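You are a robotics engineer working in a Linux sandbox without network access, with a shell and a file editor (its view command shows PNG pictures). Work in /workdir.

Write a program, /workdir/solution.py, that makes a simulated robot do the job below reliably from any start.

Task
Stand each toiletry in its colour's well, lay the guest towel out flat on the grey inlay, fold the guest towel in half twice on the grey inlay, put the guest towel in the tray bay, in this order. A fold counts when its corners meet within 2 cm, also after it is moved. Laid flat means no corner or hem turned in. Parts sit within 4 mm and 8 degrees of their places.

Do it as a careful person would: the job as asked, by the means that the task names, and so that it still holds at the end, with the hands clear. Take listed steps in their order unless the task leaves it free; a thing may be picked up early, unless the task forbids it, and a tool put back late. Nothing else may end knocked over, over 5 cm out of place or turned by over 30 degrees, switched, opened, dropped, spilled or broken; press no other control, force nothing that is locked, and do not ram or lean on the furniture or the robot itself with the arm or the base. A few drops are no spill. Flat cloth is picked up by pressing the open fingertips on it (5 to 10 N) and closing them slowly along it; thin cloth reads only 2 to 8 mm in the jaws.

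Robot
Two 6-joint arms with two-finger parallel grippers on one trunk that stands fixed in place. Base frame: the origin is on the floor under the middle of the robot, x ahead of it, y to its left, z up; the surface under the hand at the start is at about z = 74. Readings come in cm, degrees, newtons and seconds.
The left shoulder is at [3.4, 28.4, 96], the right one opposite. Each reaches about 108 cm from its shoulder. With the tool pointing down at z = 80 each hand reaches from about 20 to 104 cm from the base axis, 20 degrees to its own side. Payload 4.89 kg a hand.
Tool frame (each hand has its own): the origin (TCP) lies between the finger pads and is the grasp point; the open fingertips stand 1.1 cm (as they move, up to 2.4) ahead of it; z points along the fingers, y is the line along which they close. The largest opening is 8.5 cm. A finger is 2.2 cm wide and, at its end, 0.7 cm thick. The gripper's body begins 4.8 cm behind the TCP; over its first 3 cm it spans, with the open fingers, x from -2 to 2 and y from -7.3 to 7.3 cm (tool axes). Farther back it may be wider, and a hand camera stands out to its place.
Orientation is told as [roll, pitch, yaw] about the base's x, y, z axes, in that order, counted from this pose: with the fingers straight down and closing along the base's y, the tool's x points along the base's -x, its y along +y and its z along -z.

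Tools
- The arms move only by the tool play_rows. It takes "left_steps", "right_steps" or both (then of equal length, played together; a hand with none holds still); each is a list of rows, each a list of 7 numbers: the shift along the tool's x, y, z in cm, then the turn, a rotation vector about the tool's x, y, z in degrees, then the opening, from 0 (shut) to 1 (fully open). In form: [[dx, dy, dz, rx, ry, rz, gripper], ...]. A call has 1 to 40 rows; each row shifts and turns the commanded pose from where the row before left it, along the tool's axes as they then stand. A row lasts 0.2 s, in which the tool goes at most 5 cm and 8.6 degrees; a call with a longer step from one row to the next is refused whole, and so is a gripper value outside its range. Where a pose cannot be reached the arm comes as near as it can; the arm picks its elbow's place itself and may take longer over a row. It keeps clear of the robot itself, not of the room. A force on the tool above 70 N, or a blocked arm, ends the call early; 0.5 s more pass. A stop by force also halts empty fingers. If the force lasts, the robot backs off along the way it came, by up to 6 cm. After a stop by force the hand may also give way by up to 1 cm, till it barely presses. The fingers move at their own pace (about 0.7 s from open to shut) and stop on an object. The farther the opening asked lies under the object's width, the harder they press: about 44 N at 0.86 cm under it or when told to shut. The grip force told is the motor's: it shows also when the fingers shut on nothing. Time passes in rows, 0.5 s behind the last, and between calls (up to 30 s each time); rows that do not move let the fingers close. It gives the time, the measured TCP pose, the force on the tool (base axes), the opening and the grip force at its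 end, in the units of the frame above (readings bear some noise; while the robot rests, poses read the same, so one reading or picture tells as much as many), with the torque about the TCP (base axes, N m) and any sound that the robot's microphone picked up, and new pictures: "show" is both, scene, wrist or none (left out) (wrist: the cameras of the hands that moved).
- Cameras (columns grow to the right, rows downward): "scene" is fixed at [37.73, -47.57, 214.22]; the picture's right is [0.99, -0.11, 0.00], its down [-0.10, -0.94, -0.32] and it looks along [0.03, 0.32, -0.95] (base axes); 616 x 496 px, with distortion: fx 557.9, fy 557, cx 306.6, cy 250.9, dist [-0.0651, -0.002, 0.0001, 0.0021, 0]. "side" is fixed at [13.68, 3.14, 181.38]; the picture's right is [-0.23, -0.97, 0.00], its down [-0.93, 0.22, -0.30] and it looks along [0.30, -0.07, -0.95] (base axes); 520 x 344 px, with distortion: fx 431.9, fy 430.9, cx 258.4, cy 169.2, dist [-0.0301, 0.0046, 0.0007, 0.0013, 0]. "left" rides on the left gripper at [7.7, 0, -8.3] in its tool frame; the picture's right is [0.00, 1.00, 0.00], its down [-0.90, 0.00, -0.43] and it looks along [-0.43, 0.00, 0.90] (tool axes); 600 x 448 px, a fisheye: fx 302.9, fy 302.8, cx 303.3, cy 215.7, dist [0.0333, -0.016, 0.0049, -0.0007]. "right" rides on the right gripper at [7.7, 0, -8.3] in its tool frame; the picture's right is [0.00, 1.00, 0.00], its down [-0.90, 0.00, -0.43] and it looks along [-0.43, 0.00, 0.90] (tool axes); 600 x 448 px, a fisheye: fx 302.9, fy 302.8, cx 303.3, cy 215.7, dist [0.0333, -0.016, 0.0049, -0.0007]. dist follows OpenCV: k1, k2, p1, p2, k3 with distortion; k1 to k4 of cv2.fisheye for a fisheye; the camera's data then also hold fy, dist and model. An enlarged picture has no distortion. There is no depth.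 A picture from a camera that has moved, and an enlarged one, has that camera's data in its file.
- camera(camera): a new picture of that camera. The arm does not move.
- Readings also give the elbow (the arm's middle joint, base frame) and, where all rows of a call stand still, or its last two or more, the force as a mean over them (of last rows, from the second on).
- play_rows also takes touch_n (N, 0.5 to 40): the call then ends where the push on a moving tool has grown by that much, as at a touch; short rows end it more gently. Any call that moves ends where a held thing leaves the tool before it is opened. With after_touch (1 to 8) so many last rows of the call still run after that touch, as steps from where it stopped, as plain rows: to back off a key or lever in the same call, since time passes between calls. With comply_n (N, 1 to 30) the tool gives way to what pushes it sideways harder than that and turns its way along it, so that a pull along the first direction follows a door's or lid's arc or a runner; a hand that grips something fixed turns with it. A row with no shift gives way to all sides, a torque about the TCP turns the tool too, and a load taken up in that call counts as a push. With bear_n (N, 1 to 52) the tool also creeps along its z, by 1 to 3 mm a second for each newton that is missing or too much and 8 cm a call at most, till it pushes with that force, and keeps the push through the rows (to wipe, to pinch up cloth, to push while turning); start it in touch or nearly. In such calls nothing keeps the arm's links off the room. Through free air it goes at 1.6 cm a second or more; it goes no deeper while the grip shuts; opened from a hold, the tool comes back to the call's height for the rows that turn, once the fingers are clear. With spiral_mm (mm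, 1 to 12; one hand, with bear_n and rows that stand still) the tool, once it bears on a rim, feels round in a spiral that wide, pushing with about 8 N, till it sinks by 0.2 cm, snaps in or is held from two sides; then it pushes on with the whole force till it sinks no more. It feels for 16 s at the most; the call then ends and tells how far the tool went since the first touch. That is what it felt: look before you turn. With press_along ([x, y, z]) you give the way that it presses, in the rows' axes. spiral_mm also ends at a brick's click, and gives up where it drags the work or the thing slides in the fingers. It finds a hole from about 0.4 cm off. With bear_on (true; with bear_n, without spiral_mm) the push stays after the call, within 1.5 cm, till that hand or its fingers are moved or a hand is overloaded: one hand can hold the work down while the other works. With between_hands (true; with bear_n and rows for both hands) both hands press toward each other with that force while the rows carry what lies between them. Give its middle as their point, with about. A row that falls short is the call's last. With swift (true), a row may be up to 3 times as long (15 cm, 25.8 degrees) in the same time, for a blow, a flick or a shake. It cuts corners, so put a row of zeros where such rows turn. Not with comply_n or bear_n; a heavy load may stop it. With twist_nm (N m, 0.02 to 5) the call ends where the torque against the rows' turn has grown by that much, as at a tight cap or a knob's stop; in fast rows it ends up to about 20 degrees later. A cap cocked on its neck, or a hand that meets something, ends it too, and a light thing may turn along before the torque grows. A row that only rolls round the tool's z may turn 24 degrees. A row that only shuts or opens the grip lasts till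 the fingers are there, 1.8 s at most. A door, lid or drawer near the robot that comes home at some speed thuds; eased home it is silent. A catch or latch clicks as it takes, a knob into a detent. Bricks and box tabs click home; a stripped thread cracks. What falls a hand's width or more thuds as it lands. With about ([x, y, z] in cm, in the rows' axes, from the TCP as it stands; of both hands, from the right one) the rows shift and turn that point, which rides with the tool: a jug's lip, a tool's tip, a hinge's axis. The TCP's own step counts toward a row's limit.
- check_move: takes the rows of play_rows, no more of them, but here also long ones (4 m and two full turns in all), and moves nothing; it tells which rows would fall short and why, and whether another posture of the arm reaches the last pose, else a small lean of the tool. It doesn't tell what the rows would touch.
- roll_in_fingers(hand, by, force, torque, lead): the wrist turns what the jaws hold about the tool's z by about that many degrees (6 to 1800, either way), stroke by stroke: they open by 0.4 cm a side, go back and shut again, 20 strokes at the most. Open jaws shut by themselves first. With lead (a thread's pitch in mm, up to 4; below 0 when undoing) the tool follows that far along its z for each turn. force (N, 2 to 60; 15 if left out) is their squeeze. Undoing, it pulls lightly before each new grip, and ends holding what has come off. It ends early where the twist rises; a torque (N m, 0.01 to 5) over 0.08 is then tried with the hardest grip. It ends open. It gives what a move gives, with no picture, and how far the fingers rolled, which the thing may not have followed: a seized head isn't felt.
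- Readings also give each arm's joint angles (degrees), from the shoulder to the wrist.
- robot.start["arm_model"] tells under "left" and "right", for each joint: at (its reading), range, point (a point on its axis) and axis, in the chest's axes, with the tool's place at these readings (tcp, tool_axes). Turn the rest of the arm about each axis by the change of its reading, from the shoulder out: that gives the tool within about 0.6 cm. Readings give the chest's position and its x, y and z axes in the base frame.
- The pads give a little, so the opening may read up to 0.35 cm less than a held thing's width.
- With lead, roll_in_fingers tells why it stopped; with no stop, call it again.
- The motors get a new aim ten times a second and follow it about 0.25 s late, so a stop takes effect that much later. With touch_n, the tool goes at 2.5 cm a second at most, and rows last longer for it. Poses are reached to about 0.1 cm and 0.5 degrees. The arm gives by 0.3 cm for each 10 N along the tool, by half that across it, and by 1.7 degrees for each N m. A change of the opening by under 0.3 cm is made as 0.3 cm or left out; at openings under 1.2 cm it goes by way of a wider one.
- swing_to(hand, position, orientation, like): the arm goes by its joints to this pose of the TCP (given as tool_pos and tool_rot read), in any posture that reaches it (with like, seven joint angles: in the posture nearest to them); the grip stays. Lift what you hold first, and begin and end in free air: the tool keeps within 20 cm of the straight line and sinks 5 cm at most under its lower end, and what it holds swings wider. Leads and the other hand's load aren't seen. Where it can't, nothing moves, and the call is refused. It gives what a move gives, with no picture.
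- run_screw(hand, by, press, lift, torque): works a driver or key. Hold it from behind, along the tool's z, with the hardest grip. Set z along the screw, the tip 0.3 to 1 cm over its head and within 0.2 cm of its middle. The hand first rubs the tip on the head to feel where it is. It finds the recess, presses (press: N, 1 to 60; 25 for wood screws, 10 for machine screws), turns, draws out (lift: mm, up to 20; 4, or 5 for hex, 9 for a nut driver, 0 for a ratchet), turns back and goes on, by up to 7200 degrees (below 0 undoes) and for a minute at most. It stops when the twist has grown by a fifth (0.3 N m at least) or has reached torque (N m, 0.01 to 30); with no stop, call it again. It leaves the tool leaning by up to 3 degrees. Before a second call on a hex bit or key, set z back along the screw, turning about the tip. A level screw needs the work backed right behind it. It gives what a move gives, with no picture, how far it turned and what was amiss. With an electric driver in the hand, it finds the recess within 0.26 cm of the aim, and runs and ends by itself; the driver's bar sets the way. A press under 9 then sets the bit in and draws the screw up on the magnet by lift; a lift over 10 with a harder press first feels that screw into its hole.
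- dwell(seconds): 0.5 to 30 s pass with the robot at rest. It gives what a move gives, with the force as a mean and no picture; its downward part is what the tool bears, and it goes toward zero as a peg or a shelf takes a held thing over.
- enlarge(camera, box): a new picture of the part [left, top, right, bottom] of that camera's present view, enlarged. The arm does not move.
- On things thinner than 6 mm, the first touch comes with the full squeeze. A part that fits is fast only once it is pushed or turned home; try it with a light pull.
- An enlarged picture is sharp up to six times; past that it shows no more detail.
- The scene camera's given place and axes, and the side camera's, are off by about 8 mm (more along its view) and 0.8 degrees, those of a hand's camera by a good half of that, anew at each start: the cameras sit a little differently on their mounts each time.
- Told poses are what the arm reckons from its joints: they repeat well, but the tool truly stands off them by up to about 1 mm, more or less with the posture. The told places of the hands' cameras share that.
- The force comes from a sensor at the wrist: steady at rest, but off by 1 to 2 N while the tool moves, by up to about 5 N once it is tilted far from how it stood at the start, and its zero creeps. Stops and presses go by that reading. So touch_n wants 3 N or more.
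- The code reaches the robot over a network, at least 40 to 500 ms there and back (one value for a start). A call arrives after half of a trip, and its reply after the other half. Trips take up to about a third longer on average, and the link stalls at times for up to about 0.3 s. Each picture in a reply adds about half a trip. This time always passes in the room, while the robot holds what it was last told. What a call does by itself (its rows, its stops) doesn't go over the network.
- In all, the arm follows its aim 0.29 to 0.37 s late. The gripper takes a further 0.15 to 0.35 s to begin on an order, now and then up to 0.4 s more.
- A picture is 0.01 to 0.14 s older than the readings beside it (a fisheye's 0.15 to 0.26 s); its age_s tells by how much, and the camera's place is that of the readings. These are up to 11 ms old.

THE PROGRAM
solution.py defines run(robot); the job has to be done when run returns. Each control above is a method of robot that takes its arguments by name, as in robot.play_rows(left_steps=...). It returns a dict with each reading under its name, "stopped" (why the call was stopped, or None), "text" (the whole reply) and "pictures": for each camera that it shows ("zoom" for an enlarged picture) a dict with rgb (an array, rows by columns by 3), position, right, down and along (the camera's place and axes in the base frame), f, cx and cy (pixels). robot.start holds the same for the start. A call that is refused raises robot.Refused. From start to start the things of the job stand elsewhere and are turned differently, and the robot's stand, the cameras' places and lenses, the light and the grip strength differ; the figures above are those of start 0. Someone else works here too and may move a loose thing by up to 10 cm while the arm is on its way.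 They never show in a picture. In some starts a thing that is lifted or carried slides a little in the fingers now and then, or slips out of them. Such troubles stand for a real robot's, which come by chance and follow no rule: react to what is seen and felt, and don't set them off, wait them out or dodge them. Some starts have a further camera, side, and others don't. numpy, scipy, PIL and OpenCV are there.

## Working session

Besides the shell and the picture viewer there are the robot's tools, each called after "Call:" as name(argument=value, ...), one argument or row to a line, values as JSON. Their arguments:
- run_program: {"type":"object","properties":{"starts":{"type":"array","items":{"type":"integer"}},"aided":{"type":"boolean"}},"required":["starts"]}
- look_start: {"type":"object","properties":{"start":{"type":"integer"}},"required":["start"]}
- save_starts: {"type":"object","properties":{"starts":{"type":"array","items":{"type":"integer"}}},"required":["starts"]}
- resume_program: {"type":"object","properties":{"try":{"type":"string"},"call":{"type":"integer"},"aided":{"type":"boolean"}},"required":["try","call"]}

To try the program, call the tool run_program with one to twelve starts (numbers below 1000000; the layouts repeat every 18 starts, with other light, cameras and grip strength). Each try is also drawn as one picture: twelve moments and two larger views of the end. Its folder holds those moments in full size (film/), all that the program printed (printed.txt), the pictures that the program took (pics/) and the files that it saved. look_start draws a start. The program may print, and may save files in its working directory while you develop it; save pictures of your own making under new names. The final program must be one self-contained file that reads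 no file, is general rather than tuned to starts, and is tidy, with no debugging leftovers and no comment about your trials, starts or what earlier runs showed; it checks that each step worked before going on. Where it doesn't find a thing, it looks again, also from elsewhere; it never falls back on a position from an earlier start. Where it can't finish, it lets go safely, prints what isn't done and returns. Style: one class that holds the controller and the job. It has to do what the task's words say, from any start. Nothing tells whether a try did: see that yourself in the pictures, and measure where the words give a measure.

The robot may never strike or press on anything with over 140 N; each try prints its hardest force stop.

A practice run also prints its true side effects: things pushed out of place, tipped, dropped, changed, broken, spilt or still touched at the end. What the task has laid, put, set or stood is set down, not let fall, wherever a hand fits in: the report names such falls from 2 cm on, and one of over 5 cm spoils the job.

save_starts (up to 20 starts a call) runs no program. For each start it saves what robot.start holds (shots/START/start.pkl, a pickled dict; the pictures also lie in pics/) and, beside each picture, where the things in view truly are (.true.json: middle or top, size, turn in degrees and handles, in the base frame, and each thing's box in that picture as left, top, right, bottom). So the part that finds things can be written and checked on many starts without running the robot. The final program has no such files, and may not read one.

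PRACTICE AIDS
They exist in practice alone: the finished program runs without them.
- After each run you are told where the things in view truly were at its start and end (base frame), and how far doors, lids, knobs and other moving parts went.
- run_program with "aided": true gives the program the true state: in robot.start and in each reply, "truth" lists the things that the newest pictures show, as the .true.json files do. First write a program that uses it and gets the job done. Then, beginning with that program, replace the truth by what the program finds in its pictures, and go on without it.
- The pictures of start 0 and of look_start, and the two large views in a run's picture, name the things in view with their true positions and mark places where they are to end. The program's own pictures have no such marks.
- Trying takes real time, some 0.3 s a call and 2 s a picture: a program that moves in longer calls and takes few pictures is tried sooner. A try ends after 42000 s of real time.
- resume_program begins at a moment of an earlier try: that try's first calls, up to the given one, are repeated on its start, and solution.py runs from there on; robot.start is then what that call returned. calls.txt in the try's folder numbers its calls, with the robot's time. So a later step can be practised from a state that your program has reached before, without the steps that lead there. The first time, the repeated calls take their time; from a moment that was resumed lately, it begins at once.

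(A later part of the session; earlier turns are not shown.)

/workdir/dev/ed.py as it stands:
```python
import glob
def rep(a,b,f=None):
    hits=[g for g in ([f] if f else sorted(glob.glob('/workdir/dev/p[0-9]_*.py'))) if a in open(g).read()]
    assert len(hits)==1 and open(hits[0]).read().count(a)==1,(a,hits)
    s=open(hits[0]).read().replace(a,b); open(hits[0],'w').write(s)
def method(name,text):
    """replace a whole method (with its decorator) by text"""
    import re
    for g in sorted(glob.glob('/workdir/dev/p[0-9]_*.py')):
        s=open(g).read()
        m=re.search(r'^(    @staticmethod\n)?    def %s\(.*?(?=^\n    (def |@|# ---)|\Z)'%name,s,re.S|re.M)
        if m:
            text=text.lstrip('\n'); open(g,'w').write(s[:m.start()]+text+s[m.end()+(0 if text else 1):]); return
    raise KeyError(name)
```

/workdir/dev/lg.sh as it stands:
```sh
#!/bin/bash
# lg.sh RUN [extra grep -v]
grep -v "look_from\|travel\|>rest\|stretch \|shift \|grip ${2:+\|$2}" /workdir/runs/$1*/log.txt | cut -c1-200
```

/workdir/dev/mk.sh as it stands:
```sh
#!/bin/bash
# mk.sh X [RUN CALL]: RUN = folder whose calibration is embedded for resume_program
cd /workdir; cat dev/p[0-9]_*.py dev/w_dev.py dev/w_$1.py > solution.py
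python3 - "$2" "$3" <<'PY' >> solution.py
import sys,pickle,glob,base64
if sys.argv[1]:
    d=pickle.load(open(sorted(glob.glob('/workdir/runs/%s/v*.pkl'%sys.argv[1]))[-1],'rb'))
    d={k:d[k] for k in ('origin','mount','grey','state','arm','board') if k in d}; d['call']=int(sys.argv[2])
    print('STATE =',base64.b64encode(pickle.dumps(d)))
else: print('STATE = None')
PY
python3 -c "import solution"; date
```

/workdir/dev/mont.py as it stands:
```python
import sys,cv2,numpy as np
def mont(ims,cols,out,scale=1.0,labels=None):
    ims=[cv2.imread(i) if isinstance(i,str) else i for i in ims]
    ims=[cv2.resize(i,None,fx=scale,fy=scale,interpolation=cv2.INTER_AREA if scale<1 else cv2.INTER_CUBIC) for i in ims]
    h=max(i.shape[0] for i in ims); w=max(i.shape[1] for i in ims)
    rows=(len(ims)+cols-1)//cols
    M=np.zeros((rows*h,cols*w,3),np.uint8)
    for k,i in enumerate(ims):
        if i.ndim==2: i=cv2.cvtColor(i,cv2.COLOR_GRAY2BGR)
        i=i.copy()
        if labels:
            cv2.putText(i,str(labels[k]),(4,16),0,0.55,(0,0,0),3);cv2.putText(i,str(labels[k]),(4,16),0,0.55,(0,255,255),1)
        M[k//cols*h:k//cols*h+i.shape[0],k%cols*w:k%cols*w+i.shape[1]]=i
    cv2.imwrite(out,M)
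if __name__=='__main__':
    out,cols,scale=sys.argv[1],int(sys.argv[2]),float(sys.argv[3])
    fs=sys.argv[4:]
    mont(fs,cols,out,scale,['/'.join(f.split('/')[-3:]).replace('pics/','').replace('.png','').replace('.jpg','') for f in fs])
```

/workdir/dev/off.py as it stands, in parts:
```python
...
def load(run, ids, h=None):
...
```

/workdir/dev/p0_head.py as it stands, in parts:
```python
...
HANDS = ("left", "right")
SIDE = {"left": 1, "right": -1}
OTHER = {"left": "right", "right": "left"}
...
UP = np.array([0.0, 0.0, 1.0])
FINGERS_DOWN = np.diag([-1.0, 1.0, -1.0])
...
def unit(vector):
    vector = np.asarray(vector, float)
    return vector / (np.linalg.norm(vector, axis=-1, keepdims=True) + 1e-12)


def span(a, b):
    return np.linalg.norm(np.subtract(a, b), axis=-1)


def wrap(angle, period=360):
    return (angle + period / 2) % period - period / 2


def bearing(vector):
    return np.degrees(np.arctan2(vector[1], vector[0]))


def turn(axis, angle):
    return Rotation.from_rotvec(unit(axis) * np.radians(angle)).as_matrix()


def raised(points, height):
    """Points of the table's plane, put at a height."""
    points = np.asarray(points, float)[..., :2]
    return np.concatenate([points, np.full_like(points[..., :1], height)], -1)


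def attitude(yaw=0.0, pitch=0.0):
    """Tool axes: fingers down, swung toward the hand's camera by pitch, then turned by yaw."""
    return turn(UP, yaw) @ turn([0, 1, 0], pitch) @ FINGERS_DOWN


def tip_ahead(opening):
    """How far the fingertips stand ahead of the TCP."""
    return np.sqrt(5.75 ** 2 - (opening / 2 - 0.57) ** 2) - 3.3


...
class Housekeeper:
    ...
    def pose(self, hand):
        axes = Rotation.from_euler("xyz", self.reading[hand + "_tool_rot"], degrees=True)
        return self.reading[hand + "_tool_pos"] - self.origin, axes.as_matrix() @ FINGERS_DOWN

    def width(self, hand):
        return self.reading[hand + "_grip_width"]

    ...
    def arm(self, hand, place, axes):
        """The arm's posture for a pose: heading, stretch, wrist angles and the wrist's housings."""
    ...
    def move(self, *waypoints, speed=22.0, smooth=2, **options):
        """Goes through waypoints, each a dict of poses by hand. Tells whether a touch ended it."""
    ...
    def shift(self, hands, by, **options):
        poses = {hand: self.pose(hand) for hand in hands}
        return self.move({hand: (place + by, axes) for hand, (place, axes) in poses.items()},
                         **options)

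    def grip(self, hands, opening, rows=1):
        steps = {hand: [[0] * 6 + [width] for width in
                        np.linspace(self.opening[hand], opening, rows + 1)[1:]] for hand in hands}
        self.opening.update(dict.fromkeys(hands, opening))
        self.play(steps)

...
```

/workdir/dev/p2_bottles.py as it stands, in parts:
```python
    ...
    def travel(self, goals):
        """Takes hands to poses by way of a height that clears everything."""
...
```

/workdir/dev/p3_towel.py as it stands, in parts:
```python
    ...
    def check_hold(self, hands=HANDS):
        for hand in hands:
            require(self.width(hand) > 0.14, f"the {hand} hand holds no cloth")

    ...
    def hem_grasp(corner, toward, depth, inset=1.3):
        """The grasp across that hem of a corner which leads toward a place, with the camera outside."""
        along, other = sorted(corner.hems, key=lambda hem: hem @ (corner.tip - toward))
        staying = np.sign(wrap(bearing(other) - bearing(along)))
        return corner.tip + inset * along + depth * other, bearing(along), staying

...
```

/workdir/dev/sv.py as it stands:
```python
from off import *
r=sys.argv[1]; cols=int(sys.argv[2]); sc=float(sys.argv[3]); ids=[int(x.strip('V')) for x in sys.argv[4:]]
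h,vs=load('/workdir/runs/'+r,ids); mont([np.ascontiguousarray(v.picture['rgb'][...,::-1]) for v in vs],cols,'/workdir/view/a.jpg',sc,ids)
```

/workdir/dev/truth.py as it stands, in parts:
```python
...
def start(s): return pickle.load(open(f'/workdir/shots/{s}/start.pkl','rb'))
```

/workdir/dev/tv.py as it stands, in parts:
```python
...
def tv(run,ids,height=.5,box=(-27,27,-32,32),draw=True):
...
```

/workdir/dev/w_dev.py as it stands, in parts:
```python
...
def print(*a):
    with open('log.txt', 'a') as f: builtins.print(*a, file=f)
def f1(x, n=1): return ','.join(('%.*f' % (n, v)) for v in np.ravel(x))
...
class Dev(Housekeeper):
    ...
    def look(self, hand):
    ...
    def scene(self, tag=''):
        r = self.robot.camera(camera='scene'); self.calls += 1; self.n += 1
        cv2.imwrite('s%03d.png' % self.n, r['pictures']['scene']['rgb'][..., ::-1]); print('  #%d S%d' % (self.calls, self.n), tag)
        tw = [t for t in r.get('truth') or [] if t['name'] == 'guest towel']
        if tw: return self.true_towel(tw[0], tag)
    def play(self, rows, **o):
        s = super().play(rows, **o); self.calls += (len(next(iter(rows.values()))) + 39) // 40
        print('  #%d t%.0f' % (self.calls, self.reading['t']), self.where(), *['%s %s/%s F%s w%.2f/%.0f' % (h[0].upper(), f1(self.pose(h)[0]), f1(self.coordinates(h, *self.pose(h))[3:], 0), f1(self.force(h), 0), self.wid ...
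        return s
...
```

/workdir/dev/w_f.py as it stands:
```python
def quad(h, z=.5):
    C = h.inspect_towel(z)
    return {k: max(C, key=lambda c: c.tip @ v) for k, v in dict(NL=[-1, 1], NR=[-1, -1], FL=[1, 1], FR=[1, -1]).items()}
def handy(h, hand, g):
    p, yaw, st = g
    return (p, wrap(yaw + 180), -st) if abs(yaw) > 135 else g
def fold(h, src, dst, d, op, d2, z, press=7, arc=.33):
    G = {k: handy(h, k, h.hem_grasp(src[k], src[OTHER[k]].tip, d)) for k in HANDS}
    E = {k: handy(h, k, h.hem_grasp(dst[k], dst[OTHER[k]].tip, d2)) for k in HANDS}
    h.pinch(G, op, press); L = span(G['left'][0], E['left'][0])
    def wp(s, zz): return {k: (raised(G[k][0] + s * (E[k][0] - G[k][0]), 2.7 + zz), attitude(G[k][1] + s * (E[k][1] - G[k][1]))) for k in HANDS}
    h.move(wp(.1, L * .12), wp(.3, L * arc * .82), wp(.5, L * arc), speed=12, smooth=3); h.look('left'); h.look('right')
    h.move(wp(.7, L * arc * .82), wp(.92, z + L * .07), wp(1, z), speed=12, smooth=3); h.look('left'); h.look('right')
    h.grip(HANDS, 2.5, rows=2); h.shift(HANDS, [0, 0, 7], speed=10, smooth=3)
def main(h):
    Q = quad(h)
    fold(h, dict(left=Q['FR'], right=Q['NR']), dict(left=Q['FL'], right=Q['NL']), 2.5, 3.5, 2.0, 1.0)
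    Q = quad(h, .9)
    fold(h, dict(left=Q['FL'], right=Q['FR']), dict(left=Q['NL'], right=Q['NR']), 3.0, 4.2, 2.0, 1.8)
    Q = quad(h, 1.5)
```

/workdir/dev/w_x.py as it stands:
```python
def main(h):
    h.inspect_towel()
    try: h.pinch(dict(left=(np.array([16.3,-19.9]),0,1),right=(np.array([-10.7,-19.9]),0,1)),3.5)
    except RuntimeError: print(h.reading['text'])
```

```bash
cd /workdir/dev && python3 - <<'EOF'
from off import *
h,_=load('/workdir/runs/017_start12',[1])
print(h.arm('left',np.array([12.1,-12.8,16.0]),attitude(-23)), h.origin)
m=h.robot.start['arm_model']['left']
for k in m: print(k,m[k])
h,_=load('/workdir/runs/013_start5',[1]); print(h.robot.start['arm_model']['left']['point'])
EOF
```

```text
namespace(heading=np.float64(-33.69737243924118), stretch=np.float64(81.56201348823731), bend=np.float64(0.0), roll=np.float64(10.69737243923048), housings=array([[ 12.1 , -12.8 ,  40.2 ],
       [  3.78,  -7.25,  40.2 ],
       [ 11.21,   3.9 ,  40.2 ]])) [60.94 -6.03 74.  ]
at [9.63, 13.12, 0.0, 95.11, 108.21, 89.95, 9.7]
range [[-170.0, 170.0], [-95.0, 112.0], [0.0, 0.0], [2.0, 164.0], [-66.0, 273.0], [-170.0, 170.0], [-175.0, 175.0]]
point [[6.0, 42.0, 0.0], [3.69, 28.39, 0.0], [3.69, 28.39, 0.0], [15.4, 39.7, 41.39], [52.1, 33.47, 29.12], [49.98, 20.95, 29.12], [59.83, 19.27, 19.12]]
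axis [[0.0, 0.0, -1.0], [0.1673, 0.9859, 0.0], [0.0, 0.0, 0.0], [0.1673, 0.9859, 0.0], [-0.1673, -0.9859, 0.0], [0.9859, -0.1673, -0.0005], [0.0006, 0.0007, 1.0]]
slides [False, False, False, False, False, False, False]
tcp [59.82, 19.26, 4.91]
tool_axes [[-1.0, -0.0012, 0.0006], [-0.0012, 1.0, -0.0007], [-0.0006, -0.0007, -1.0]]
[[6.0, 42.0, 0.0], [3.97, 28.35, 0.0], [3.97, 28.35, 0.0], [5.32, 41.39, 42.5], [43.66, 35.69, 36.68], [41.79, 23.13, 36.68], [51.69, 21.66, 26.68]]
```

```bash
cd /workdir/dev
cat > /tmp/e1.py <<'EOF'
import sys; sys.path.insert(0,'/workdir/dev')
from ed import *
method('pinch','''
    def fingertips_at(self, hand, point, yaw, lean=0):
        """The pose with the shut fingers' tips at a point, leaning as far as the arm's reach needs."""
        across = turn(UP, self.arm(hand, point, FINGERS_DOWN).heading)[:, 1]
        for angle in range(lean, 45, 3):
            axes = turn(across, -angle) @ attitude(yaw)
            place = point - tip_ahead(0) * axes[:, 2]
            if self.arm(hand, place, axes).stretch < 80:
                break
        return place, axes

    def pinch(self, grasps, opening, press=7, thickness=0.6):
        """Pinches up cloth. A grasp is a place, a yaw, and 1 or -1 for a finger that stays there."""
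        self.opening.update(dict.fromkeys(grasps, opening))
        goals, rows = {}, {}
        for hand, (place, yaw, staying) in grasps.items():
            between = raised(place, thickness + 1.2) - staying * opening / 2 * attitude(yaw)[:, 1]
            goals[hand] = self.fingertips_at(hand, between, yaw)
            rows[hand] = [[0] * 6 + [opening]] * 8 + [
                [0, staying * opening / 10, 0, 0, 0, 0, width] for width in np.linspace(opening, 0, 6)[1:]]
            rows[hand] += [[0] * 7] * 4
        self.travel(goals)
        self.opening.update(dict.fromkeys(grasps, 0))
        self.play(rows, bear_n=press)
        self.check_hold(grasps)
''')
EOF
python3 /tmp/e1.py
python3 - <<'EOF'
s=open('/workdir/dev/w_f.py').read()
s=s.replace("(raised(G[k][0] + s * (E[k][0] - G[k][0]), 2.7 + zz), attitude(G[k][1] + s * (E[k][1] - G[k][1])))","h.fingertips_at(k, raised(G[k][0] + s * (E[k][0] - G[k][0]), .3 + zz), G[k][1] + s * (E[k][1] - G[k][1]))")
s=s.replace("dict(left=Q['FR'], right=Q['NR']), dict(left=Q['FL'], right=Q['NL'])","dict(right=Q['FR'], left=Q['NR']), dict(right=Q['FL'], left=Q['NL'])")
open('/workdir/dev/w_f.py','w').write(s)
EOF
./mk.sh f 014_start12 314
```

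```text
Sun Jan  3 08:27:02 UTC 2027
```

Call:
resume_program(
  try="015_start12",
  call=314,
  aided=true,
)

```text
start 12: the program ran to its end; ended at 750 s after 5 calls; force stops 0; side effects: bt towel is still touched; picture: runs/018_start12/film.png
truly, at the start (base frame, cm): bath oil flask middle [66.5, 25.1, 78.7], turned -90.0 degrees; mouthwash flask middle [51.7, 21.4, 78.4], turned -152.0 degrees; hand cream flask middle [59.8, 16.6, 75.3], turned -180.0 degrees; bath salts jar middle [63.5, 30.2, 77.7], turned -176.0 degrees; sun lotion flask middle [79.5, 31.4, 75.2], turned -93.0 degrees; lip balm pot middle [48.6, 30.3, 77.3], turned -82.0 degrees; guest towel middle [57.5, -6.3, 76.4], its own corners [[53.6, -6.6, 74.3], [66.1, -13.9, 74.3], [69.0, -1.7, 74.3], [41.6, -5.1, 74.3]], 26% lying open; grey inlay top [61.0, -6.0, 74.0], turned -90.0 degrees; tray bay top [60.0, -43.1, 74.6], turned -90.0 degrees; work board middle [60.0, 25.5, 74.4], turned -90.0 degrees; bath tray middle [60.0, -46.5, 75.1], turned -90.0 degrees; letter box door of flat 8 middle [44.2, -69.6, 100.7], turned to 0.0 degrees (shut 0.0, open 88.0); letter flap of flat 8 middle [44.2, -69.6, 104.0], turned to -0.0 degrees (shut 0.0, open 80.0); letter box door of flat 7 middle [71.2, -69.6, 100.7], turned to 0.0 degrees (shut 0.0, open 88.0); letter flap of flat 7 middle [71.2, -69.6, 104.0], turned to -0.0 degrees (shut 0.0, open 80.0); letter box door of flat 6 middle [44.2, -69.6, 113.2], turned to 0.0 degrees (shut 0.0, open 88.0)
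truly, at the end (base frame, cm): bath oil flask middle [72.2, -55.1, 78.4], turned 165.0 degrees; mouthwash flask middle [67.4, -55.1, 78.1], turned 148.0 degrees; hand cream flask middle [62.5, -55.1, 78.0], turned 161.0 degrees; bath salts jar middle [57.5, -55.1, 77.4], turned 64.0 degrees; sun lotion flask middle [52.7, -55.1, 78.2], turned -41.0 degrees; lip balm pot middle [47.8, -55.1, 77.0], turned 158.0 degrees; guest towel middle [63.5, -6.4, 74.4], its own corners [[49.0, 16.0, 74.3], [48.6, -26.1, 74.1], [78.4, -26.1, 74.4], [78.6, 15.4, 74.5]], 96% lying open; grey inlay top [61.0, -6.0, 74.0], turned -90.0 degrees; tray bay top [60.0, -43.1, 74.6], turned -90.0 degrees; bath tray middle [60.0, -46.5, 75.1], turned -90.0 degrees
truly, parts that move: letter box door of flat 8 turns from 0 (shut) to 88 (open) degrees: 0 at the start, 0 to 0 on the way, 0 at the end; letter flap of flat 8 turns from 0 (shut) to 80 (open) degrees: -0 at the start, -0 to -0 on the way, -0 at the end; letter box door of flat 7 turns from 0 (shut) to 88 (open) degrees: 0 at the start, 0 to 0 on the way, 0 at the end; letter flap of flat 7 turns from 0 (shut) to 80 (open) degrees: -0 at the start, -0 to -0 on the way, -0 at the end; letter box door of flat 6 turns from 0 (shut) to 88 (open) degrees: 0 at the start, 0 to 0 on the way, 0 at the end
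cloth")
    ~~~~~~~^^^^^^^^^^^^^^^^^^^^^^^^^^^^^^^^^^^^^^^^^^^^^^^^^^^^^^^^^^^^
  File "solution.py", line 165, in require
    raise RuntimeError(complaint)
RuntimeError: the left hand holds no cloth

None fails 0 real 33
```

```bash
cd /workdir/dev && ./lg.sh 018
```

```text
TRUE  -12.1,22.4,0.3 | -12.0,-22.5,0.3 | 17.6,-22.4,0.5 | 17.5,22.2,0.5 top 0.9 open 1.0 
SEEN area 1348 -12.0,-22.4 46 f0.2 s0.9 | 17.6,-22.4 135 f0.3 s-0.9 | 17.4,22.1 -136 f0.2 s0.9 | -12.0,22.4 -45 f0.1 s-0.9
  #319 t750 pinch L -10.8,-20.0,2.7/0,-0,0 F0,-0,7 w0.00/7 R 16.3,-20.0,2.8/-1,-0,-0 F-0,-2,7 w0.31/35 
Traceback (most recent call last):
  File "solution.py", line 1264, in run
    try: ok = main(h)
              ~~~~^^^
  File "solution.py", line 1283, in main
    fold(h, dict(right=Q['FR'], left=Q['NR']), dict(right=Q['FL'], left=Q['NL']), 2.5, 3.5, 2.0, 1.0)
    ~~~~^^^^^^^^^^^^^^^^^^^^^^^^^^^^^^^^^^^^^^^^^^^^^^^^^^^^^^^^^^^^^^^^^^^^^^^^^^^^^^^^^^^^^^^^^^^^^
  File "solution.py", line 1276, in fold
    h.pinch(G, op, press); L = span(G['left'][0], E['left'][0])
    ~~~~~~~^^^^^^^^^^^^^^
  File "solution.py", line 1110, in pinch
    self.check_hold(grasps)
    ~~~~~~~~~~~~~~~^^^^^^^^
  File "solution.py", line 1114, in check_hold
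    require(self.width(hand) > 0.14, f"the {hand} hand holds no cloth")
    ~~~~~~~^^^^^^^^^^^^^^^^^^^^^^^^^^^^^^^^^^^^^^^^^^^^^^^^^^^^^^^^^^^^
  File "solution.py", line 165, in require
    raise RuntimeError(complaint)
RuntimeError: the left hand holds no cloth
```

```bash
cd /workdir/dev && python3 sv.py 015_start12 4 .65 3 4 7 8
```

```text
(no output)
```

View /workdir/view/a.jpg

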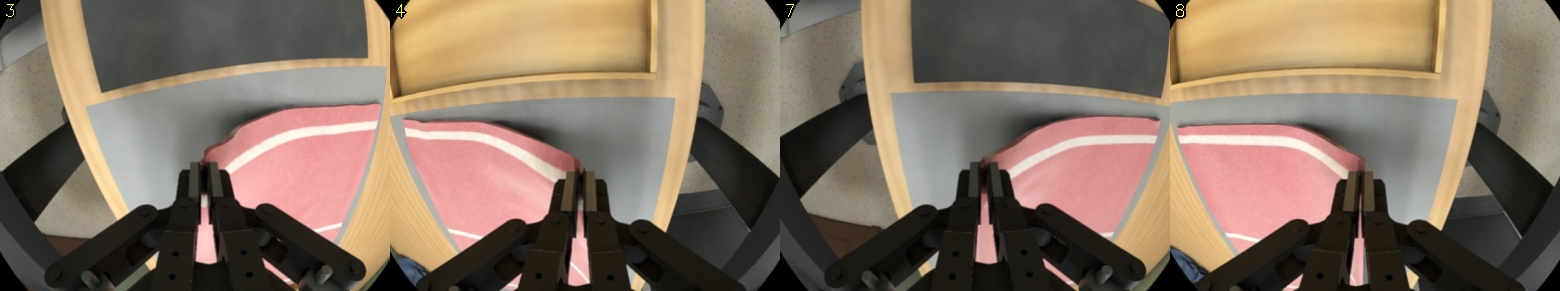

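```bash
cd /workdir/dev && head -7 w_f.py | head -6 > w_x.py && cat >> w_x.py <<'EOF'
def main(h):
    for d, op, e, f in ((2.5,3.5,1.3,7),(3.2,4.2,1.3,7),(3.9,4.9,1.3,7),(3.2,4.2,.7,7),(3.2,4.2,1.3,12),(4,3.3,1.3,7),(3.2,4.2,1.3,4),(3.2,2.5,1.3,7),(4.7,4,1.3,7)):
        for a, b in ('NF', 'FN'):
            Q = quad(h)
            G = {k: handy(h, k, h.hem_grasp(Q[a + k[0].upper()], Q[b + k[0].upper()].tip, d, e)) for k in HANDS}
            try: h.pinch(G, op, f)
            except RuntimeError: pass
            h.shift(HANDS, 3 * UP, speed=8); C = h.scene()
            o = []
            for k in HANDS:
                p = h.pose(k)[0] - 2.4 * UP; o.append('%.2f %s' % (h.width(k), f1((C[span(C, p).argmin()] - p) * [1, SIDE[k], 1])))
            print('RES', d, op, e, f, a, '|', ' | '.join(o))
            h.move({k: (np.array([h.pose(k)[0][0], SIDE[k] * (22.5 - d + .3), 3.3]), h.pose(k)[1]) for k in HANDS}, speed=8)
            h.grip(HANDS, 3, rows=2); h.shift(HANDS, 4 * UP)
EOF
./mk.sh x 014_start12 314
```

```text
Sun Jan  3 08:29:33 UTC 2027
```

Call:
resume_program(
  try="015_start12",
  call=314,
  aided=true,
)

```text
start 12: the program ran to its end; ended at 750 s after 6 calls; force stops 0; side effects: bt towel is still touched; picture: runs/019_start12/film.png
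truly, at the start (base frame, cm): bath oil flask middle [66.5, 25.1, 78.7], turned -90.0 degrees; mouthwash flask middle [51.7, 21.4, 78.4], turned -152.0 degrees; hand cream flask middle [59.8, 16.6, 75.3], turned -180.0 degrees; bath salts jar middle [63.5, 30.2, 77.7], turned -176.0 degrees; sun lotion flask middle [79.5, 31.4, 75.2], turned -93.0 degrees; lip balm pot middle [48.6, 30.3, 77.3], turned -82.0 degrees; guest towel middle [57.5, -6.3, 76.4], its own corners [[53.6, -6.6, 74.3], [66.1, -13.9, 74.3], [69.0, -1.7, 74.3], [41.6, -5.1, 74.3]], 26% lying open; grey inlay top [61.0, -6.0, 74.0], turned -90.0 degrees; tray bay top [60.0, -43.1, 74.6], turned -90.0 degrees; work board middle [60.0, 25.5, 74.4], turned -90.0 degrees; bath tray middle [60.0, -46.5, 75.1], turned -90.0 degrees; letter box door of flat 8 middle [44.2, -69.6, 100.7], turned to 0.0 degrees (shut 0.0, open 88.0); letter flap of flat 8 middle [44.2, -69.6, 104.0], turned to -0.0 degrees (shut 0.0, open 80.0); letter box door of flat 7 middle [71.2, -69.6, 100.7], turned to 0.0 degrees (shut 0.0, open 88.0); letter flap of flat 7 middle [71.2, -69.6, 104.0], turned to -0.0 degrees (shut 0.0, open 80.0); letter box door of flat 6 middle [44.2, -69.6, 113.2], turned to 0.0 degrees (shut 0.0, open 88.0)
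truly, at the end (base frame, cm): bath oil flask middle [72.2, -55.1, 78.4], turned 165.0 degrees; mouthwash flask middle [67.4, -55.1, 78.1], turned 148.0 degrees; hand cream flask middle [62.5, -55.1, 78.0], turned 161.0 degrees; bath salts jar middle [57.5, -55.1, 77.4], turned 64.0 degrees; sun lotion flask middle [52.7, -55.1, 78.2], turned -41.0 degrees; lip balm pot middle [47.8, -55.1, 77.0], turned 158.0 degrees; guest towel middle [63.4, -5.9, 74.5], its own corners [[48.9, 13.8, 76.6], [48.8, -27.9, 74.3], [78.2, -28.5, 74.5], [77.7, 16.4, 74.7]], 99% lying open; grey inlay top [61.0, -6.0, 74.0], turned -90.0 degrees; tray bay top [60.0, -43.1, 74.6], turned -90.0 degrees; work board middle [60.0, 25.5, 74.4], turned -90.0 degrees; bath tray middle [60.0, -46.5, 75.1], turned -90.0 degrees
truly, parts that move: letter box door of flat 8 turns from 0 (shut) to 88 (open) degrees: 0 at the start, 0 to 0 on the way, 0 at the end; letter flap of flat 8 turns from 0 (shut) to 80 (open) degrees: -0 at the start, -0 to -0 on the way, -0 at the end; letter box door of flat 7 turns from 0 (shut) to 88 (open) degrees: 0 at the start, 0 to 0 on the way, 0 at the end; letter flap of flat 7 turns from 0 (shut) to 80 (open) degrees: -0 at the start, -0 to -0 on the way, -0 at the end; letter box door of flat 6 turns from 0 (shut) to 88 (open) degrees: 0 at the start, 0 to 0 on the way, 0 at the end
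^^^^
  File "solution.py", line 165, in require
    raise RuntimeError(complaint)
RuntimeError: stopped in row 3 (right hand): the held thing left the tool; the commanded pose is now the measured one

None fails 0 real 28
```

```bash
cd /workdir/dev && grep "RES\|Error" ../runs/019*/log.txt;  grep -A1 "V[0-9]* left" ../runs/019*/log.txt | grep TRUE | awk '{print $NF}' | tr '\n' ' '
```

```text
    raise RuntimeError(complaint)
RuntimeError: stopped in row 3 (right hand): the held thing left the tool; the commanded pose is now the measured one
1.0 
```

```bash
cd /workdir/dev && python3 - <<'EOF'
s=open('w_x.py').read()
s=s.replace("def main(h):","""def T(f, *a, **k):
    for _ in range(3):
        try: return f(*a, **k)
        except RuntimeError: pass
def main(h):""")
s=s.replace("h.shift(HANDS, 3 * UP, speed=8);","w0 = {k: h.width(k) for k in HANDS}; T(h.move, {k: (h.pose(k)[0] + 3 * UP, h.pose(k)[1]) for k in HANDS}, speed=8);")
s=s.replace("'%.2f %s' % (h.width(k),","'%.2f %.2f %s' % (w0[k], h.width(k),").replace("h.move({k: (np.array","T(h.move, {k: (np.array").replace("h.shift(HANDS, 4 * UP)","T(h.shift, HANDS, 4 * UP)")
open('w_x.py','w').write(s)
EOF
./mk.sh x 014_start12 314
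```

```text
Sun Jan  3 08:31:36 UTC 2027
```

Call:
resume_program(
  try="015_start12",
  call=314,
  aided=true,
)

```text
start 12: the program ran to its end; ended at 1132 s after 181 calls; force stops 0; side effects: none; picture: runs/020_start12/film.png
truly, at the start (base frame, cm): bath oil flask middle [66.5, 25.1, 78.7], turned -90.0 degrees; mouthwash flask middle [51.7, 21.4, 78.4], turned -152.0 degrees; hand cream flask middle [59.8, 16.6, 75.3], turned -180.0 degrees; bath salts jar middle [63.5, 30.2, 77.7], turned -176.0 degrees; sun lotion flask middle [79.5, 31.4, 75.2], turned -93.0 degrees; lip balm pot middle [48.6, 30.3, 77.3], turned -82.0 degrees; guest towel middle [57.5, -6.3, 76.4], its own corners [[53.6, -6.6, 74.3], [66.1, -13.9, 74.3], [69.0, -1.7, 74.3], [41.6, -5.1, 74.3]], 26% lying open; grey inlay top [61.0, -6.0, 74.0], turned -90.0 degrees; tray bay top [60.0, -43.1, 74.6], turned -90.0 degrees; work board middle [60.0, 25.5, 74.4], turned -90.0 degrees; bath tray middle [60.0, -46.5, 75.1], turned -90.0 degrees; letter box door of flat 8 middle [44.2, -69.6, 100.7], turned to 0.0 degrees (shut 0.0, open 88.0); letter flap of flat 8 middle [44.2, -69.6, 104.0], turned to -0.0 degrees (shut 0.0, open 80.0); letter box door of flat 7 middle [71.2, -69.6, 100.7], turned to 0.0 degrees (shut 0.0, open 88.0); letter flap of flat 7 middle [71.2, -69.6, 104.0], turned to -0.0 degrees (shut 0.0, open 80.0); letter box door of flat 6 middle [44.2, -69.6, 113.2], turned to 0.0 degrees (shut 0.0, open 88.0)
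truly, at the end (base frame, cm): bath oil flask middle [72.2, -55.1, 78.4], turned 165.0 degrees; mouthwash flask middle [67.4, -55.1, 78.1], turned 148.0 degrees; hand cream flask middle [62.5, -55.1, 78.0], turned 161.0 degrees; bath salts jar middle [57.5, -55.1, 77.4], turned 64.0 degrees; sun lotion flask middle [52.7, -55.1, 78.2], turned -41.0 degrees; lip balm pot middle [47.8, -55.1, 77.0], turned 158.0 degrees; guest towel middle [64.2, -6.1, 74.3], its own corners [[49.3, 16.0, 74.3], [50.7, -28.4, 74.6], [79.4, -27.5, 74.3], [78.2, 15.9, 74.3]], 99% lying open; grey inlay top [61.0, -6.0, 74.0], turned -90.0 degrees; tray bay top [60.0, -43.1, 74.6], turned -90.0 degrees; work board middle [60.0, 25.5, 74.4], turned -90.0 degrees; bath tray middle [60.0, -46.5, 75.1], turned -90.0 degrees; blue shorts middle [109.7, 28.4, 78.1], its own corners (two of the hem, then the upper outer ends) [[103.9, 30.4, 74.2], [105.0, 19.0, 74.1], [115.4, 18.4, 74.2], [117.5, 31.2, 75.8]], the middle of its top edge [111.1, 22.3, 74.1], 15% lying open
truly, parts that move: letter box door of flat 8 turns from 0 (shut) to 88 (open) degrees: 0 at the start, 0 to 0 on the way, 0 at the end; letter flap of flat 8 turns from 0 (shut) to 80 (open) degrees: -0 at the start, -0 to -0 on the way, -0 at the end; letter box door of flat 7 turns from 0 (shut) to 88 (open) degrees: 0 at the start, 0 to 0 on the way, 0 at the end; letter flap of flat 7 turns from 0 (shut) to 80 (open) degrees: -0 at the start, -0 to -0 on the way, -0 at the end; letter box door of flat 6 turns from 0 (shut) to 88 (open) degrees: 0 at the start, 0 to 0 on the way, 0 at the end
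None fails 0 real 770
```

```bash
cd /workdir/dev && grep "RES\|Error" ../runs/020*/log.txt;  grep -A1 "V[0-9]* left" ../runs/020*/log.txt | grep TRUE | awk '{print $NF}' | tr '\n' ' '
```

```text
RES 2.5 3.5 1.3 7 N | 0.39 0.39 -1.1,-0.1,-0.2 | 0.00 0.00 -1.6,1.6,-3.0
RES 2.5 3.5 1.3 7 F | 0.39 0.36 0.1,0.0,0.0 | 0.36 0.36 1.2,0.0,0.0
RES 3.2 4.2 1.3 7 N | 0.31 0.31 -1.3,0.0,-0.1 | 0.39 0.39 -0.8,0.1,0.1
RES 3.2 4.2 1.3 7 F | 0.56 0.48 0.2,0.1,-0.2 | 0.45 0.39 0.7,0.1,1.3
RES 3.9 4.9 1.3 7 N | 0.39 0.36 -1.1,0.2,-0.1 | 0.39 0.39 -1.0,0.1,0.0
RES 3.9 4.9 1.3 7 F | 0.45 0.36 0.4,-0.1,1.8 | 0.39 0.39 1.2,-0.0,0.2
RES 3.2 4.2 0.7 7 N | 0.00 0.00 -0.9,2.5,-2.8 | 0.39 0.39 -0.4,0.1,-0.1
RES 3.2 4.2 0.7 7 F | 0.48 0.25 -0.4,-0.1,2.0 | 0.45 0.45 0.1,0.2,-0.3
RES 3.2 4.2 1.3 12 N | 0.39 0.39 -1.1,-0.0,0.1 | 0.39 0.39 -1.1,0.1,0.1
RES 3.2 4.2 1.3 12 F | 0.39 0.39 -0.5,-0.1,2.2 | 0.48 0.39 0.9,0.1,0.0
RES 4 3.3 1.3 7 N | 0.31 0.31 -1.7,0.1,-0.2 | 0.81 0.76 0.4,2.0,-1.4
RES 4 3.3 1.3 7 F | 0.31 0.31 0.3,1.2,-1.1 | 0.45 0.39 2.2,0.7,-0.5
RES 3.2 4.2 1.3 4 N | 0.00 0.00 -1.6,2.7,-3.2 | 0.00 0.00 -1.0,3.5,-3.4
RES 3.2 4.2 1.3 4 F | 0.00 0.00 1.1,3.4,-3.4 | 0.00 0.00 2.0,3.0,-2.8
RES 3.2 2.5 1.3 7 N | 0.28 0.28 -1.8,0.1,-0.3 | 0.73 0.31 -0.4,1.3,-1.4
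RES 3.2 2.5 1.3 7 F | 0.31 0.31 0.4,1.3,-1.2 | 0.59 0.28 2.1,0.4,-0.4
RES 4.7 4 1.3 7 N | 0.45 0.45 -1.2,0.4,-1.7 | 0.45 0.45 -0.0,0.9,-1.3
RES 4.7 4 1.3 7 F | 0.48 0.48 0.1,0.7,-1.4 | 0.45 0.45 1.9,0.6,-1.7
1.0 0.99 0.98 0.98 0.99 0.99 0.99 0.98 0.99 1.0 1.0 0.98 0.98 1.0 0.99 0.99 
```

```bash
cd /workdir/dev && sed -i 's/2.5, 3.5, 2.0, 1.0)/3.0, 4.0, 2.5, 1.0)/; s/3.0, 4.2, 2.0, 1.8)/3.5, 4.8, 2.5, 1.8)/; s/press=7, arc/press=10, arc/' w_f.py && sed -i 's/opening, press=7/opening, press=10/' p3_towel.py && ./mk.sh f 014_start12 314
```

```text
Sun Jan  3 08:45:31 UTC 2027
```

Call:
resume_program(
  try="015_start12",
  call=314,
  aided=true,
)

```text
start 12: the program ran to its end; ended at 796 s after 29 calls; force stops 0; side effects: none; picture: runs/021_start12/film.png
truly, at the start (base frame, cm): bath oil flask middle [66.5, 25.1, 78.7], turned -90.0 degrees; mouthwash flask middle [51.7, 21.4, 78.4], turned -152.0 degrees; hand cream flask middle [59.8, 16.6, 75.3], turned -180.0 degrees; bath salts jar middle [63.5, 30.2, 77.7], turned -176.0 degrees; sun lotion flask middle [79.5, 31.4, 75.2], turned -93.0 degrees; lip balm pot middle [48.6, 30.3, 77.3], turned -82.0 degrees; guest towel middle [57.5, -6.3, 76.4], its own corners [[53.6, -6.6, 74.3], [66.1, -13.9, 74.3], [69.0, -1.7, 74.3], [41.6, -5.1, 74.3]], 26% lying open; grey inlay top [61.0, -6.0, 74.0], turned -90.0 degrees; tray bay top [60.0, -43.1, 74.6], turned -90.0 degrees; work board middle [60.0, 25.5, 74.4], turned -90.0 degrees; bath tray middle [60.0, -46.5, 75.1], turned -90.0 degrees; letter box door of flat 8 middle [44.2, -69.6, 100.7], turned to 0.0 degrees (shut 0.0, open 88.0); letter flap of flat 8 middle [44.2, -69.6, 104.0], turned to -0.0 degrees (shut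 0.0, open 80.0); letter box door of flat 7 middle [71.2, -69.6, 100.7], turned to 0.0 degrees (shut 0.0, open 88.0); letter flap of flat 7 middle [71.2, -69.6, 104.0], turned to -0.0 degrees (shut 0.0, open 80.0); letter box door of flat 6 middle [44.2, -69.6, 113.2], turned to 0.0 degrees (shut 0.0, open 88.0)
truly, at the end (base frame, cm): bath oil flask middle [72.2, -55.1, 78.4], turned 165.0 degrees; mouthwash flask middle [67.4, -55.1, 78.1], turned 148.0 degrees; hand cream flask middle [62.5, -55.1, 78.0], turned 161.0 degrees; bath salts jar middle [57.5, -55.1, 77.4], turned 64.0 degrees; sun lotion flask middle [52.7, -55.1, 78.2], turned -41.0 degrees; lip balm pot middle [47.8, -55.1, 77.0], turned 158.0 degrees; guest towel middle [55.7, 4.8, 75.3], its own corners [[48.4, 16.1, 74.3], [49.4, 15.3, 74.9], [48.1, 15.6, 75.9], [50.4, 14.9, 76.4]], 26% lying open; grey inlay top [61.0, -6.0, 74.0], turned -90.0 degrees; tray bay top [60.0, -43.1, 74.6], turned -90.0 degrees; work board middle [60.0, 25.5, 74.4], turned -90.0 degrees; bath tray middle [60.0, -46.5, 75.1], turned -90.0 degrees
truly, parts that move: letter box door of flat 8 turns from 0 (shut) to 88 (open) degrees: 0 at the start, 0 to 0 on the way, 0 at the end; letter flap of flat 8 turns from 0 (shut) to 80 (open) degrees: -0 at the start, -0 to -0 on the way, -0 at the end; letter box door of flat 7 turns from 0 (shut) to 88 (open) degrees: 0 at the start, 0 to 0 on the way, 0 at the end; letter flap of flat 7 turns from 0 (shut) to 80 (open) degrees: -0 at the start, -0 to -0 on the way, -0 at the end; letter box door of flat 6 turns from 0 (shut) to 88 (open) degrees: 0 at the start, 0 to 0 on the way, 0 at the end
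None fails 0 real 173
```

```bash
cd /workdir/dev && ./lg.sh 021 " V[0-9]" | uniq -w 40
```

```text
TRUE  -12.1,22.4,0.3 | -12.0,-22.5,0.3 | 17.6,-22.4,0.5 | 17.5,22.2,0.5 top 0.9 open 1.0 
SEEN area 1347 -11.8,-22.4 45 f0.3 s0.9 | 17.6,-22.4 136 f0.2 s-0.9 | 17.4,22.0 -137 f0.3 s0.9 | -12.0,22.4 -45 f0.2 s-0.9
  #319 t749 pinch L -10.7,-19.5,2.7/-0,-0,0 F-0,-3,11 w0.31/12 R 16.2,-19.4,2.7/0,-0,-0 F1,-1,10 w0.48/35 
  #320 t753  L -10.8,0.4,15.3/0,0,0 F-1,-1,0 w0.31/11 R 16.1,0.1,15.2/-0,0,-1 F1,0,0 w0.48/35 
TRUE  -12.2,22.0,0.3 | -11.4,0.3,14.1 | 17.1,-0.1,12.9 | 17.4,22.2,0.5 top 14.1 open 0.64 
TRUE  -12.2,22.0,0.3 | -11.4,0.2,14.1 | 17.1,0.0,12.9 | 17.4,22.2,0.5 top 14.1 open 0.64 
  #323 t757  L -10.8,20.0,3.7/0,0,0 F-0,-1,1 w0.31/11 R 16.2,19.6,3.6/-0,0,-3 F1,-0,1 w0.48/35 
TRUE  -12.2,22.3,0.3 | -11.4,19.9,2.5 | 17.2,19.4,1.4 | 17.2,22.9,0.4 top 2.9 open 0.51 
TRUE  -12.2,22.3,0.3 | -11.1,21.5,1.3 | 17.4,22.6,1.6 | 17.2,22.9,0.3 top 2.3 open 0.51 
SEEN area 655 -12.0,-0.1 48 f0.3 s0.0 | 18.1,1.6 137 f0.3 s0.0 | 17.5,22.6 -139 f0.3 s0.8 | -11.9,22.4 -43 f0.2 s-0.9
  #332 t778 pinch L 14.0,21.4,2.9/-0,0,-89 F-2,-0,14 w1.09/32 R 14.5,3.1,2.9/0,-0,95 F3,-0,11 w1.04/32 
  #333 t781  L 2.2,21.1,9.8/0,0,-90 F-0,-5,0 w1.01/31 R 2.4,2.1,10.0/0,0,92 F1,5,0 w1.04/33 
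TRUE  -11.9,22.4,0.3 | -10.8,21.5,1.3 | 2.6,22.4,9.0 | 2.3,22.0,8.3 top 9.0 open 0.32 
  #336 t785  L -9.5,20.9,4.5/-0,-0,-91 F0,-12,0 w1.01/31 R -9.4,1.6,4.7/0,-0,90 F2,10,3 w1.01/31 
TRUE  -12.2,22.5,0.3 | -11.2,21.6,1.2 | -9.0,22.2,3.7 | -9.3,21.6,3.1 top 3.7 open 0.25 
TRUE  -12.5,22.1,0.3 | -11.5,21.3,0.9 | -12.8,21.6,1.9 | -10.5,20.9,2.4 top 4.7 open 0.26 
SEEN area 335 -13.1,-0.2 46 f0.6 s0.0 | 0.9,-0.2 132 f0.3 s0.0 | 2.6,21.7 -139 f0.1 s0.9 | -12.8,22.4 -47 f0.8 s-0.5
```

```bash
cd /workdir/dev && python3 - <<'EOF'
from tv import *
r='/workdir/runs/021_start12'
ims=[cv2.resize(tv(r,i,z,(-18,22,-12,41.5)),(600,448)) for i,z in (([7,8],.9),([13,14],1.5))]
h,vs=load(r,[5,6,11,12]); mont(ims+[np.ascontiguousarray(v.picture['rgb'][...,::-1]) for v in vs],3,'/workdir/view/a.jpg',.8)
EOF
```

```text
(no output)
```

View /workdir/view/a.jpg

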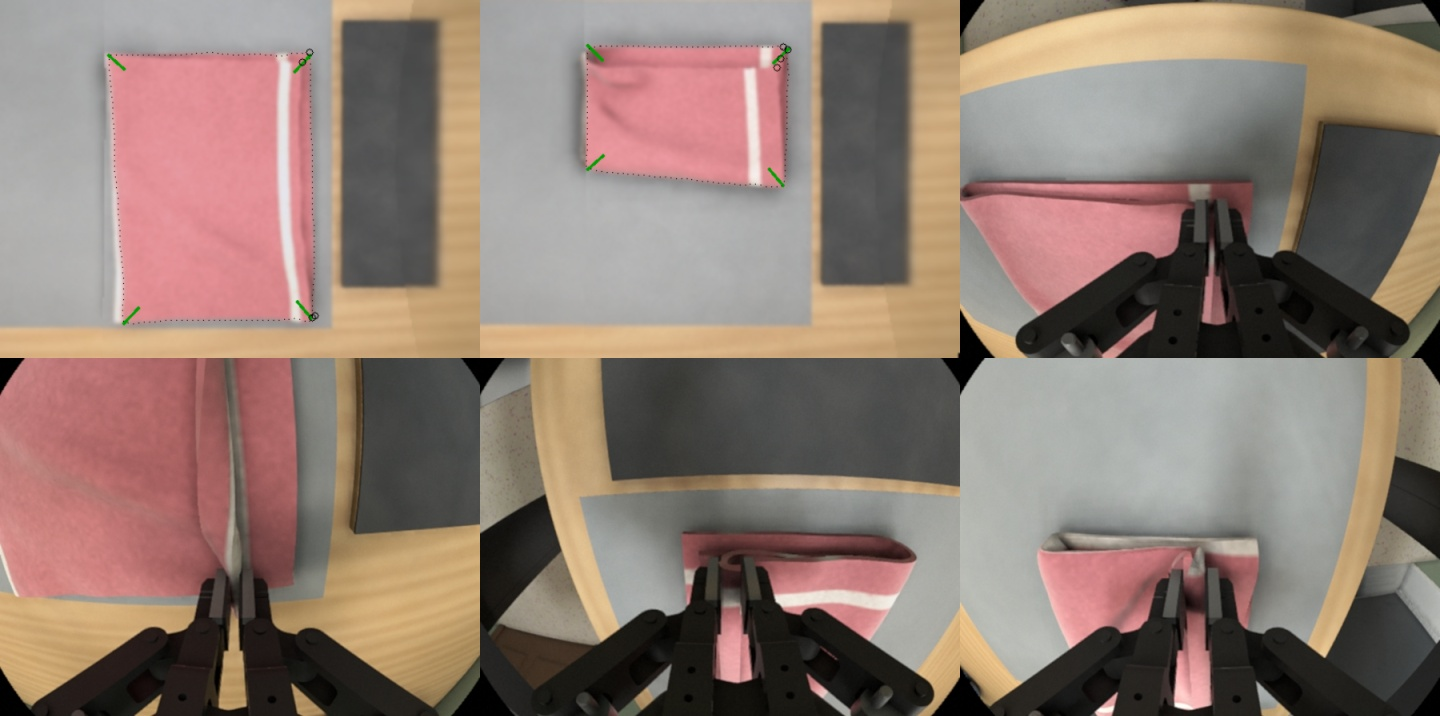

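```bash
cd /workdir/dev
head -6 w_f.py > /tmp/h.py && cat /tmp/h.py > w_f.py && cat >> w_f.py <<'EOF'
def fold(h, src, dst, d, op, d2, z, off=(0, 0), press=10, arc=.33, th=.6):
    G = {k: handy(h, k, h.hem_grasp(src[k], src[OTHER[k]].tip, d)) for k in HANDS}
    a, b = (unit(c['left'].tip - c['right'].tip) for c in (src, dst))
    m0, m1 = ((c['left'].tip + c['right'].tip) / 2 for c in (src, dst))
    way = unit(m1 - m0 - b * (b @ (m1 - m0))); half = span(G['left'][0], G['right'][0]) / 2
    E = {k: m1 + off + SIDE[k] * half * b - d2 * way for k in HANDS}; dy = wrap(bearing(b) - bearing(a))
    h.pinch(G, op, press, th); L = span(m0, m1) - 2 * d
    def wp(s, zz, on=0): return {k: h.fingertips_at(k, raised(G[k][0] + s * (E[k] - G[k][0]) + on * way, zz), G[k][1] + s * dy) for k in HANDS}
    h.move(wp(.1, L * .12 + .5), wp(.3, L * arc * .82), wp(.5, L * arc), wp(.7, L * arc * .82), wp(.92, z + L * .05), wp(1, z), speed=12, smooth=3); h.scene('held')
    h.grip(HANDS, 2.5, rows=2); h.scene('open')
    h.move(wp(1, z, 4.5), wp(1, z + 5, 5.5), speed=6); h.look('left'); h.look('right')
def main(h):
    Q = quad(h)
    fold(h, dict(right=Q['FR'], left=Q['NR']), dict(right=Q['FL'], left=Q['NL']), 2.8, 3.8, 2.4, 1.4, (-.8, 0))
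    Q = quad(h, .9)
    fold(h, dict(left=Q['FL'], right=Q['FR']), dict(left=Q['NL'], right=Q['NR']), 3.3, 4.5, 2.5, 2.5, th=1.2)
    Q = quad(h, 1.5)
EOF
./mk.sh f 014_start12 314
```

```text
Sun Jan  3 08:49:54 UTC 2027
```

Call:
resume_program(
  try="015_start12",
  call=314,
  aided=true,
)

```text
start 12: the program ran to its end; ended at 792 s after 27 calls; force stops 0; side effects: none; picture: runs/022_start12/film.png
truly, at the start (base frame, cm): bath oil flask middle [66.5, 25.1, 78.7], turned -90.0 degrees; mouthwash flask middle [51.7, 21.4, 78.4], turned -152.0 degrees; hand cream flask middle [59.8, 16.6, 75.3], turned -180.0 degrees; bath salts jar middle [63.5, 30.2, 77.7], turned -176.0 degrees; sun lotion flask middle [79.5, 31.4, 75.2], turned -93.0 degrees; lip balm pot middle [48.6, 30.3, 77.3], turned -82.0 degrees; guest towel middle [57.5, -6.3, 76.4], its own corners [[53.6, -6.6, 74.3], [66.1, -13.9, 74.3], [69.0, -1.7, 74.3], [41.6, -5.1, 74.3]], 26% lying open; grey inlay top [61.0, -6.0, 74.0], turned -90.0 degrees; tray bay top [60.0, -43.1, 74.6], turned -90.0 degrees; work board middle [60.0, 25.5, 74.4], turned -90.0 degrees; bath tray middle [60.0, -46.5, 75.1], turned -90.0 degrees; letter box door of flat 8 middle [44.2, -69.6, 100.7], turned to 0.0 degrees (shut 0.0, open 88.0); letter flap of flat 8 middle [44.2, -69.6, 104.0], turned to -0.0 degrees (shut 0.0, open 80.0); letter box door of flat 7 middle [71.2, -69.6, 100.7], turned to 0.0 degrees (shut 0.0, open 88.0); letter flap of flat 7 middle [71.2, -69.6, 104.0], turned to -0.0 degrees (shut 0.0, open 80.0); letter box door of flat 6 middle [44.2, -69.6, 113.2], turned to 0.0 degrees (shut 0.0, open 88.0)
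truly, at the end (base frame, cm): bath oil flask middle [72.2, -55.1, 78.4], turned 165.0 degrees; mouthwash flask middle [67.4, -55.1, 78.1], turned 148.0 degrees; hand cream flask middle [62.5, -55.1, 78.0], turned 161.0 degrees; bath salts jar middle [57.5, -55.1, 77.4], turned 64.0 degrees; sun lotion flask middle [52.7, -55.1, 78.2], turned -41.0 degrees; lip balm pot middle [47.8, -55.1, 77.0], turned 158.0 degrees; guest towel middle [54.4, 4.2, 75.3], its own corners [[49.4, 17.0, 74.3], [48.9, 16.1, 74.9], [49.2, 16.5, 75.4], [64.2, 5.6, 75.8]], 27% lying open; grey inlay top [61.0, -6.0, 74.0], turned -90.0 degrees; tray bay top [60.0, -43.1, 74.6], turned -90.0 degrees; work board middle [60.0, 25.5, 74.4], turned -90.0 degrees; bath tray middle [60.0, -46.5, 75.1], turned -90.0 degrees
truly, parts that move: letter box door of flat 8 turns from 0 (shut) to 88 (open) degrees: 0 at the start, 0 to 0 on the way, 0 at the end; letter flap of flat 8 turns from 0 (shut) to 80 (open) degrees: -0 at the start, -0 to -0 on the way, -0 at the end; letter box door of flat 7 turns from 0 (shut) to 88 (open) degrees: 0 at the start, 0 to 0 on the way, 0 at the end; letter flap of flat 7 turns from 0 (shut) to 80 (open) degrees: -0 at the start, -0 to -0 on the way, -0 at the end; letter box door of flat 6 turns from 0 (shut) to 88 (open) degrees: 0 at the start, 0 to 0 on the way, 0 at the end
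None fails 0 real 138
```

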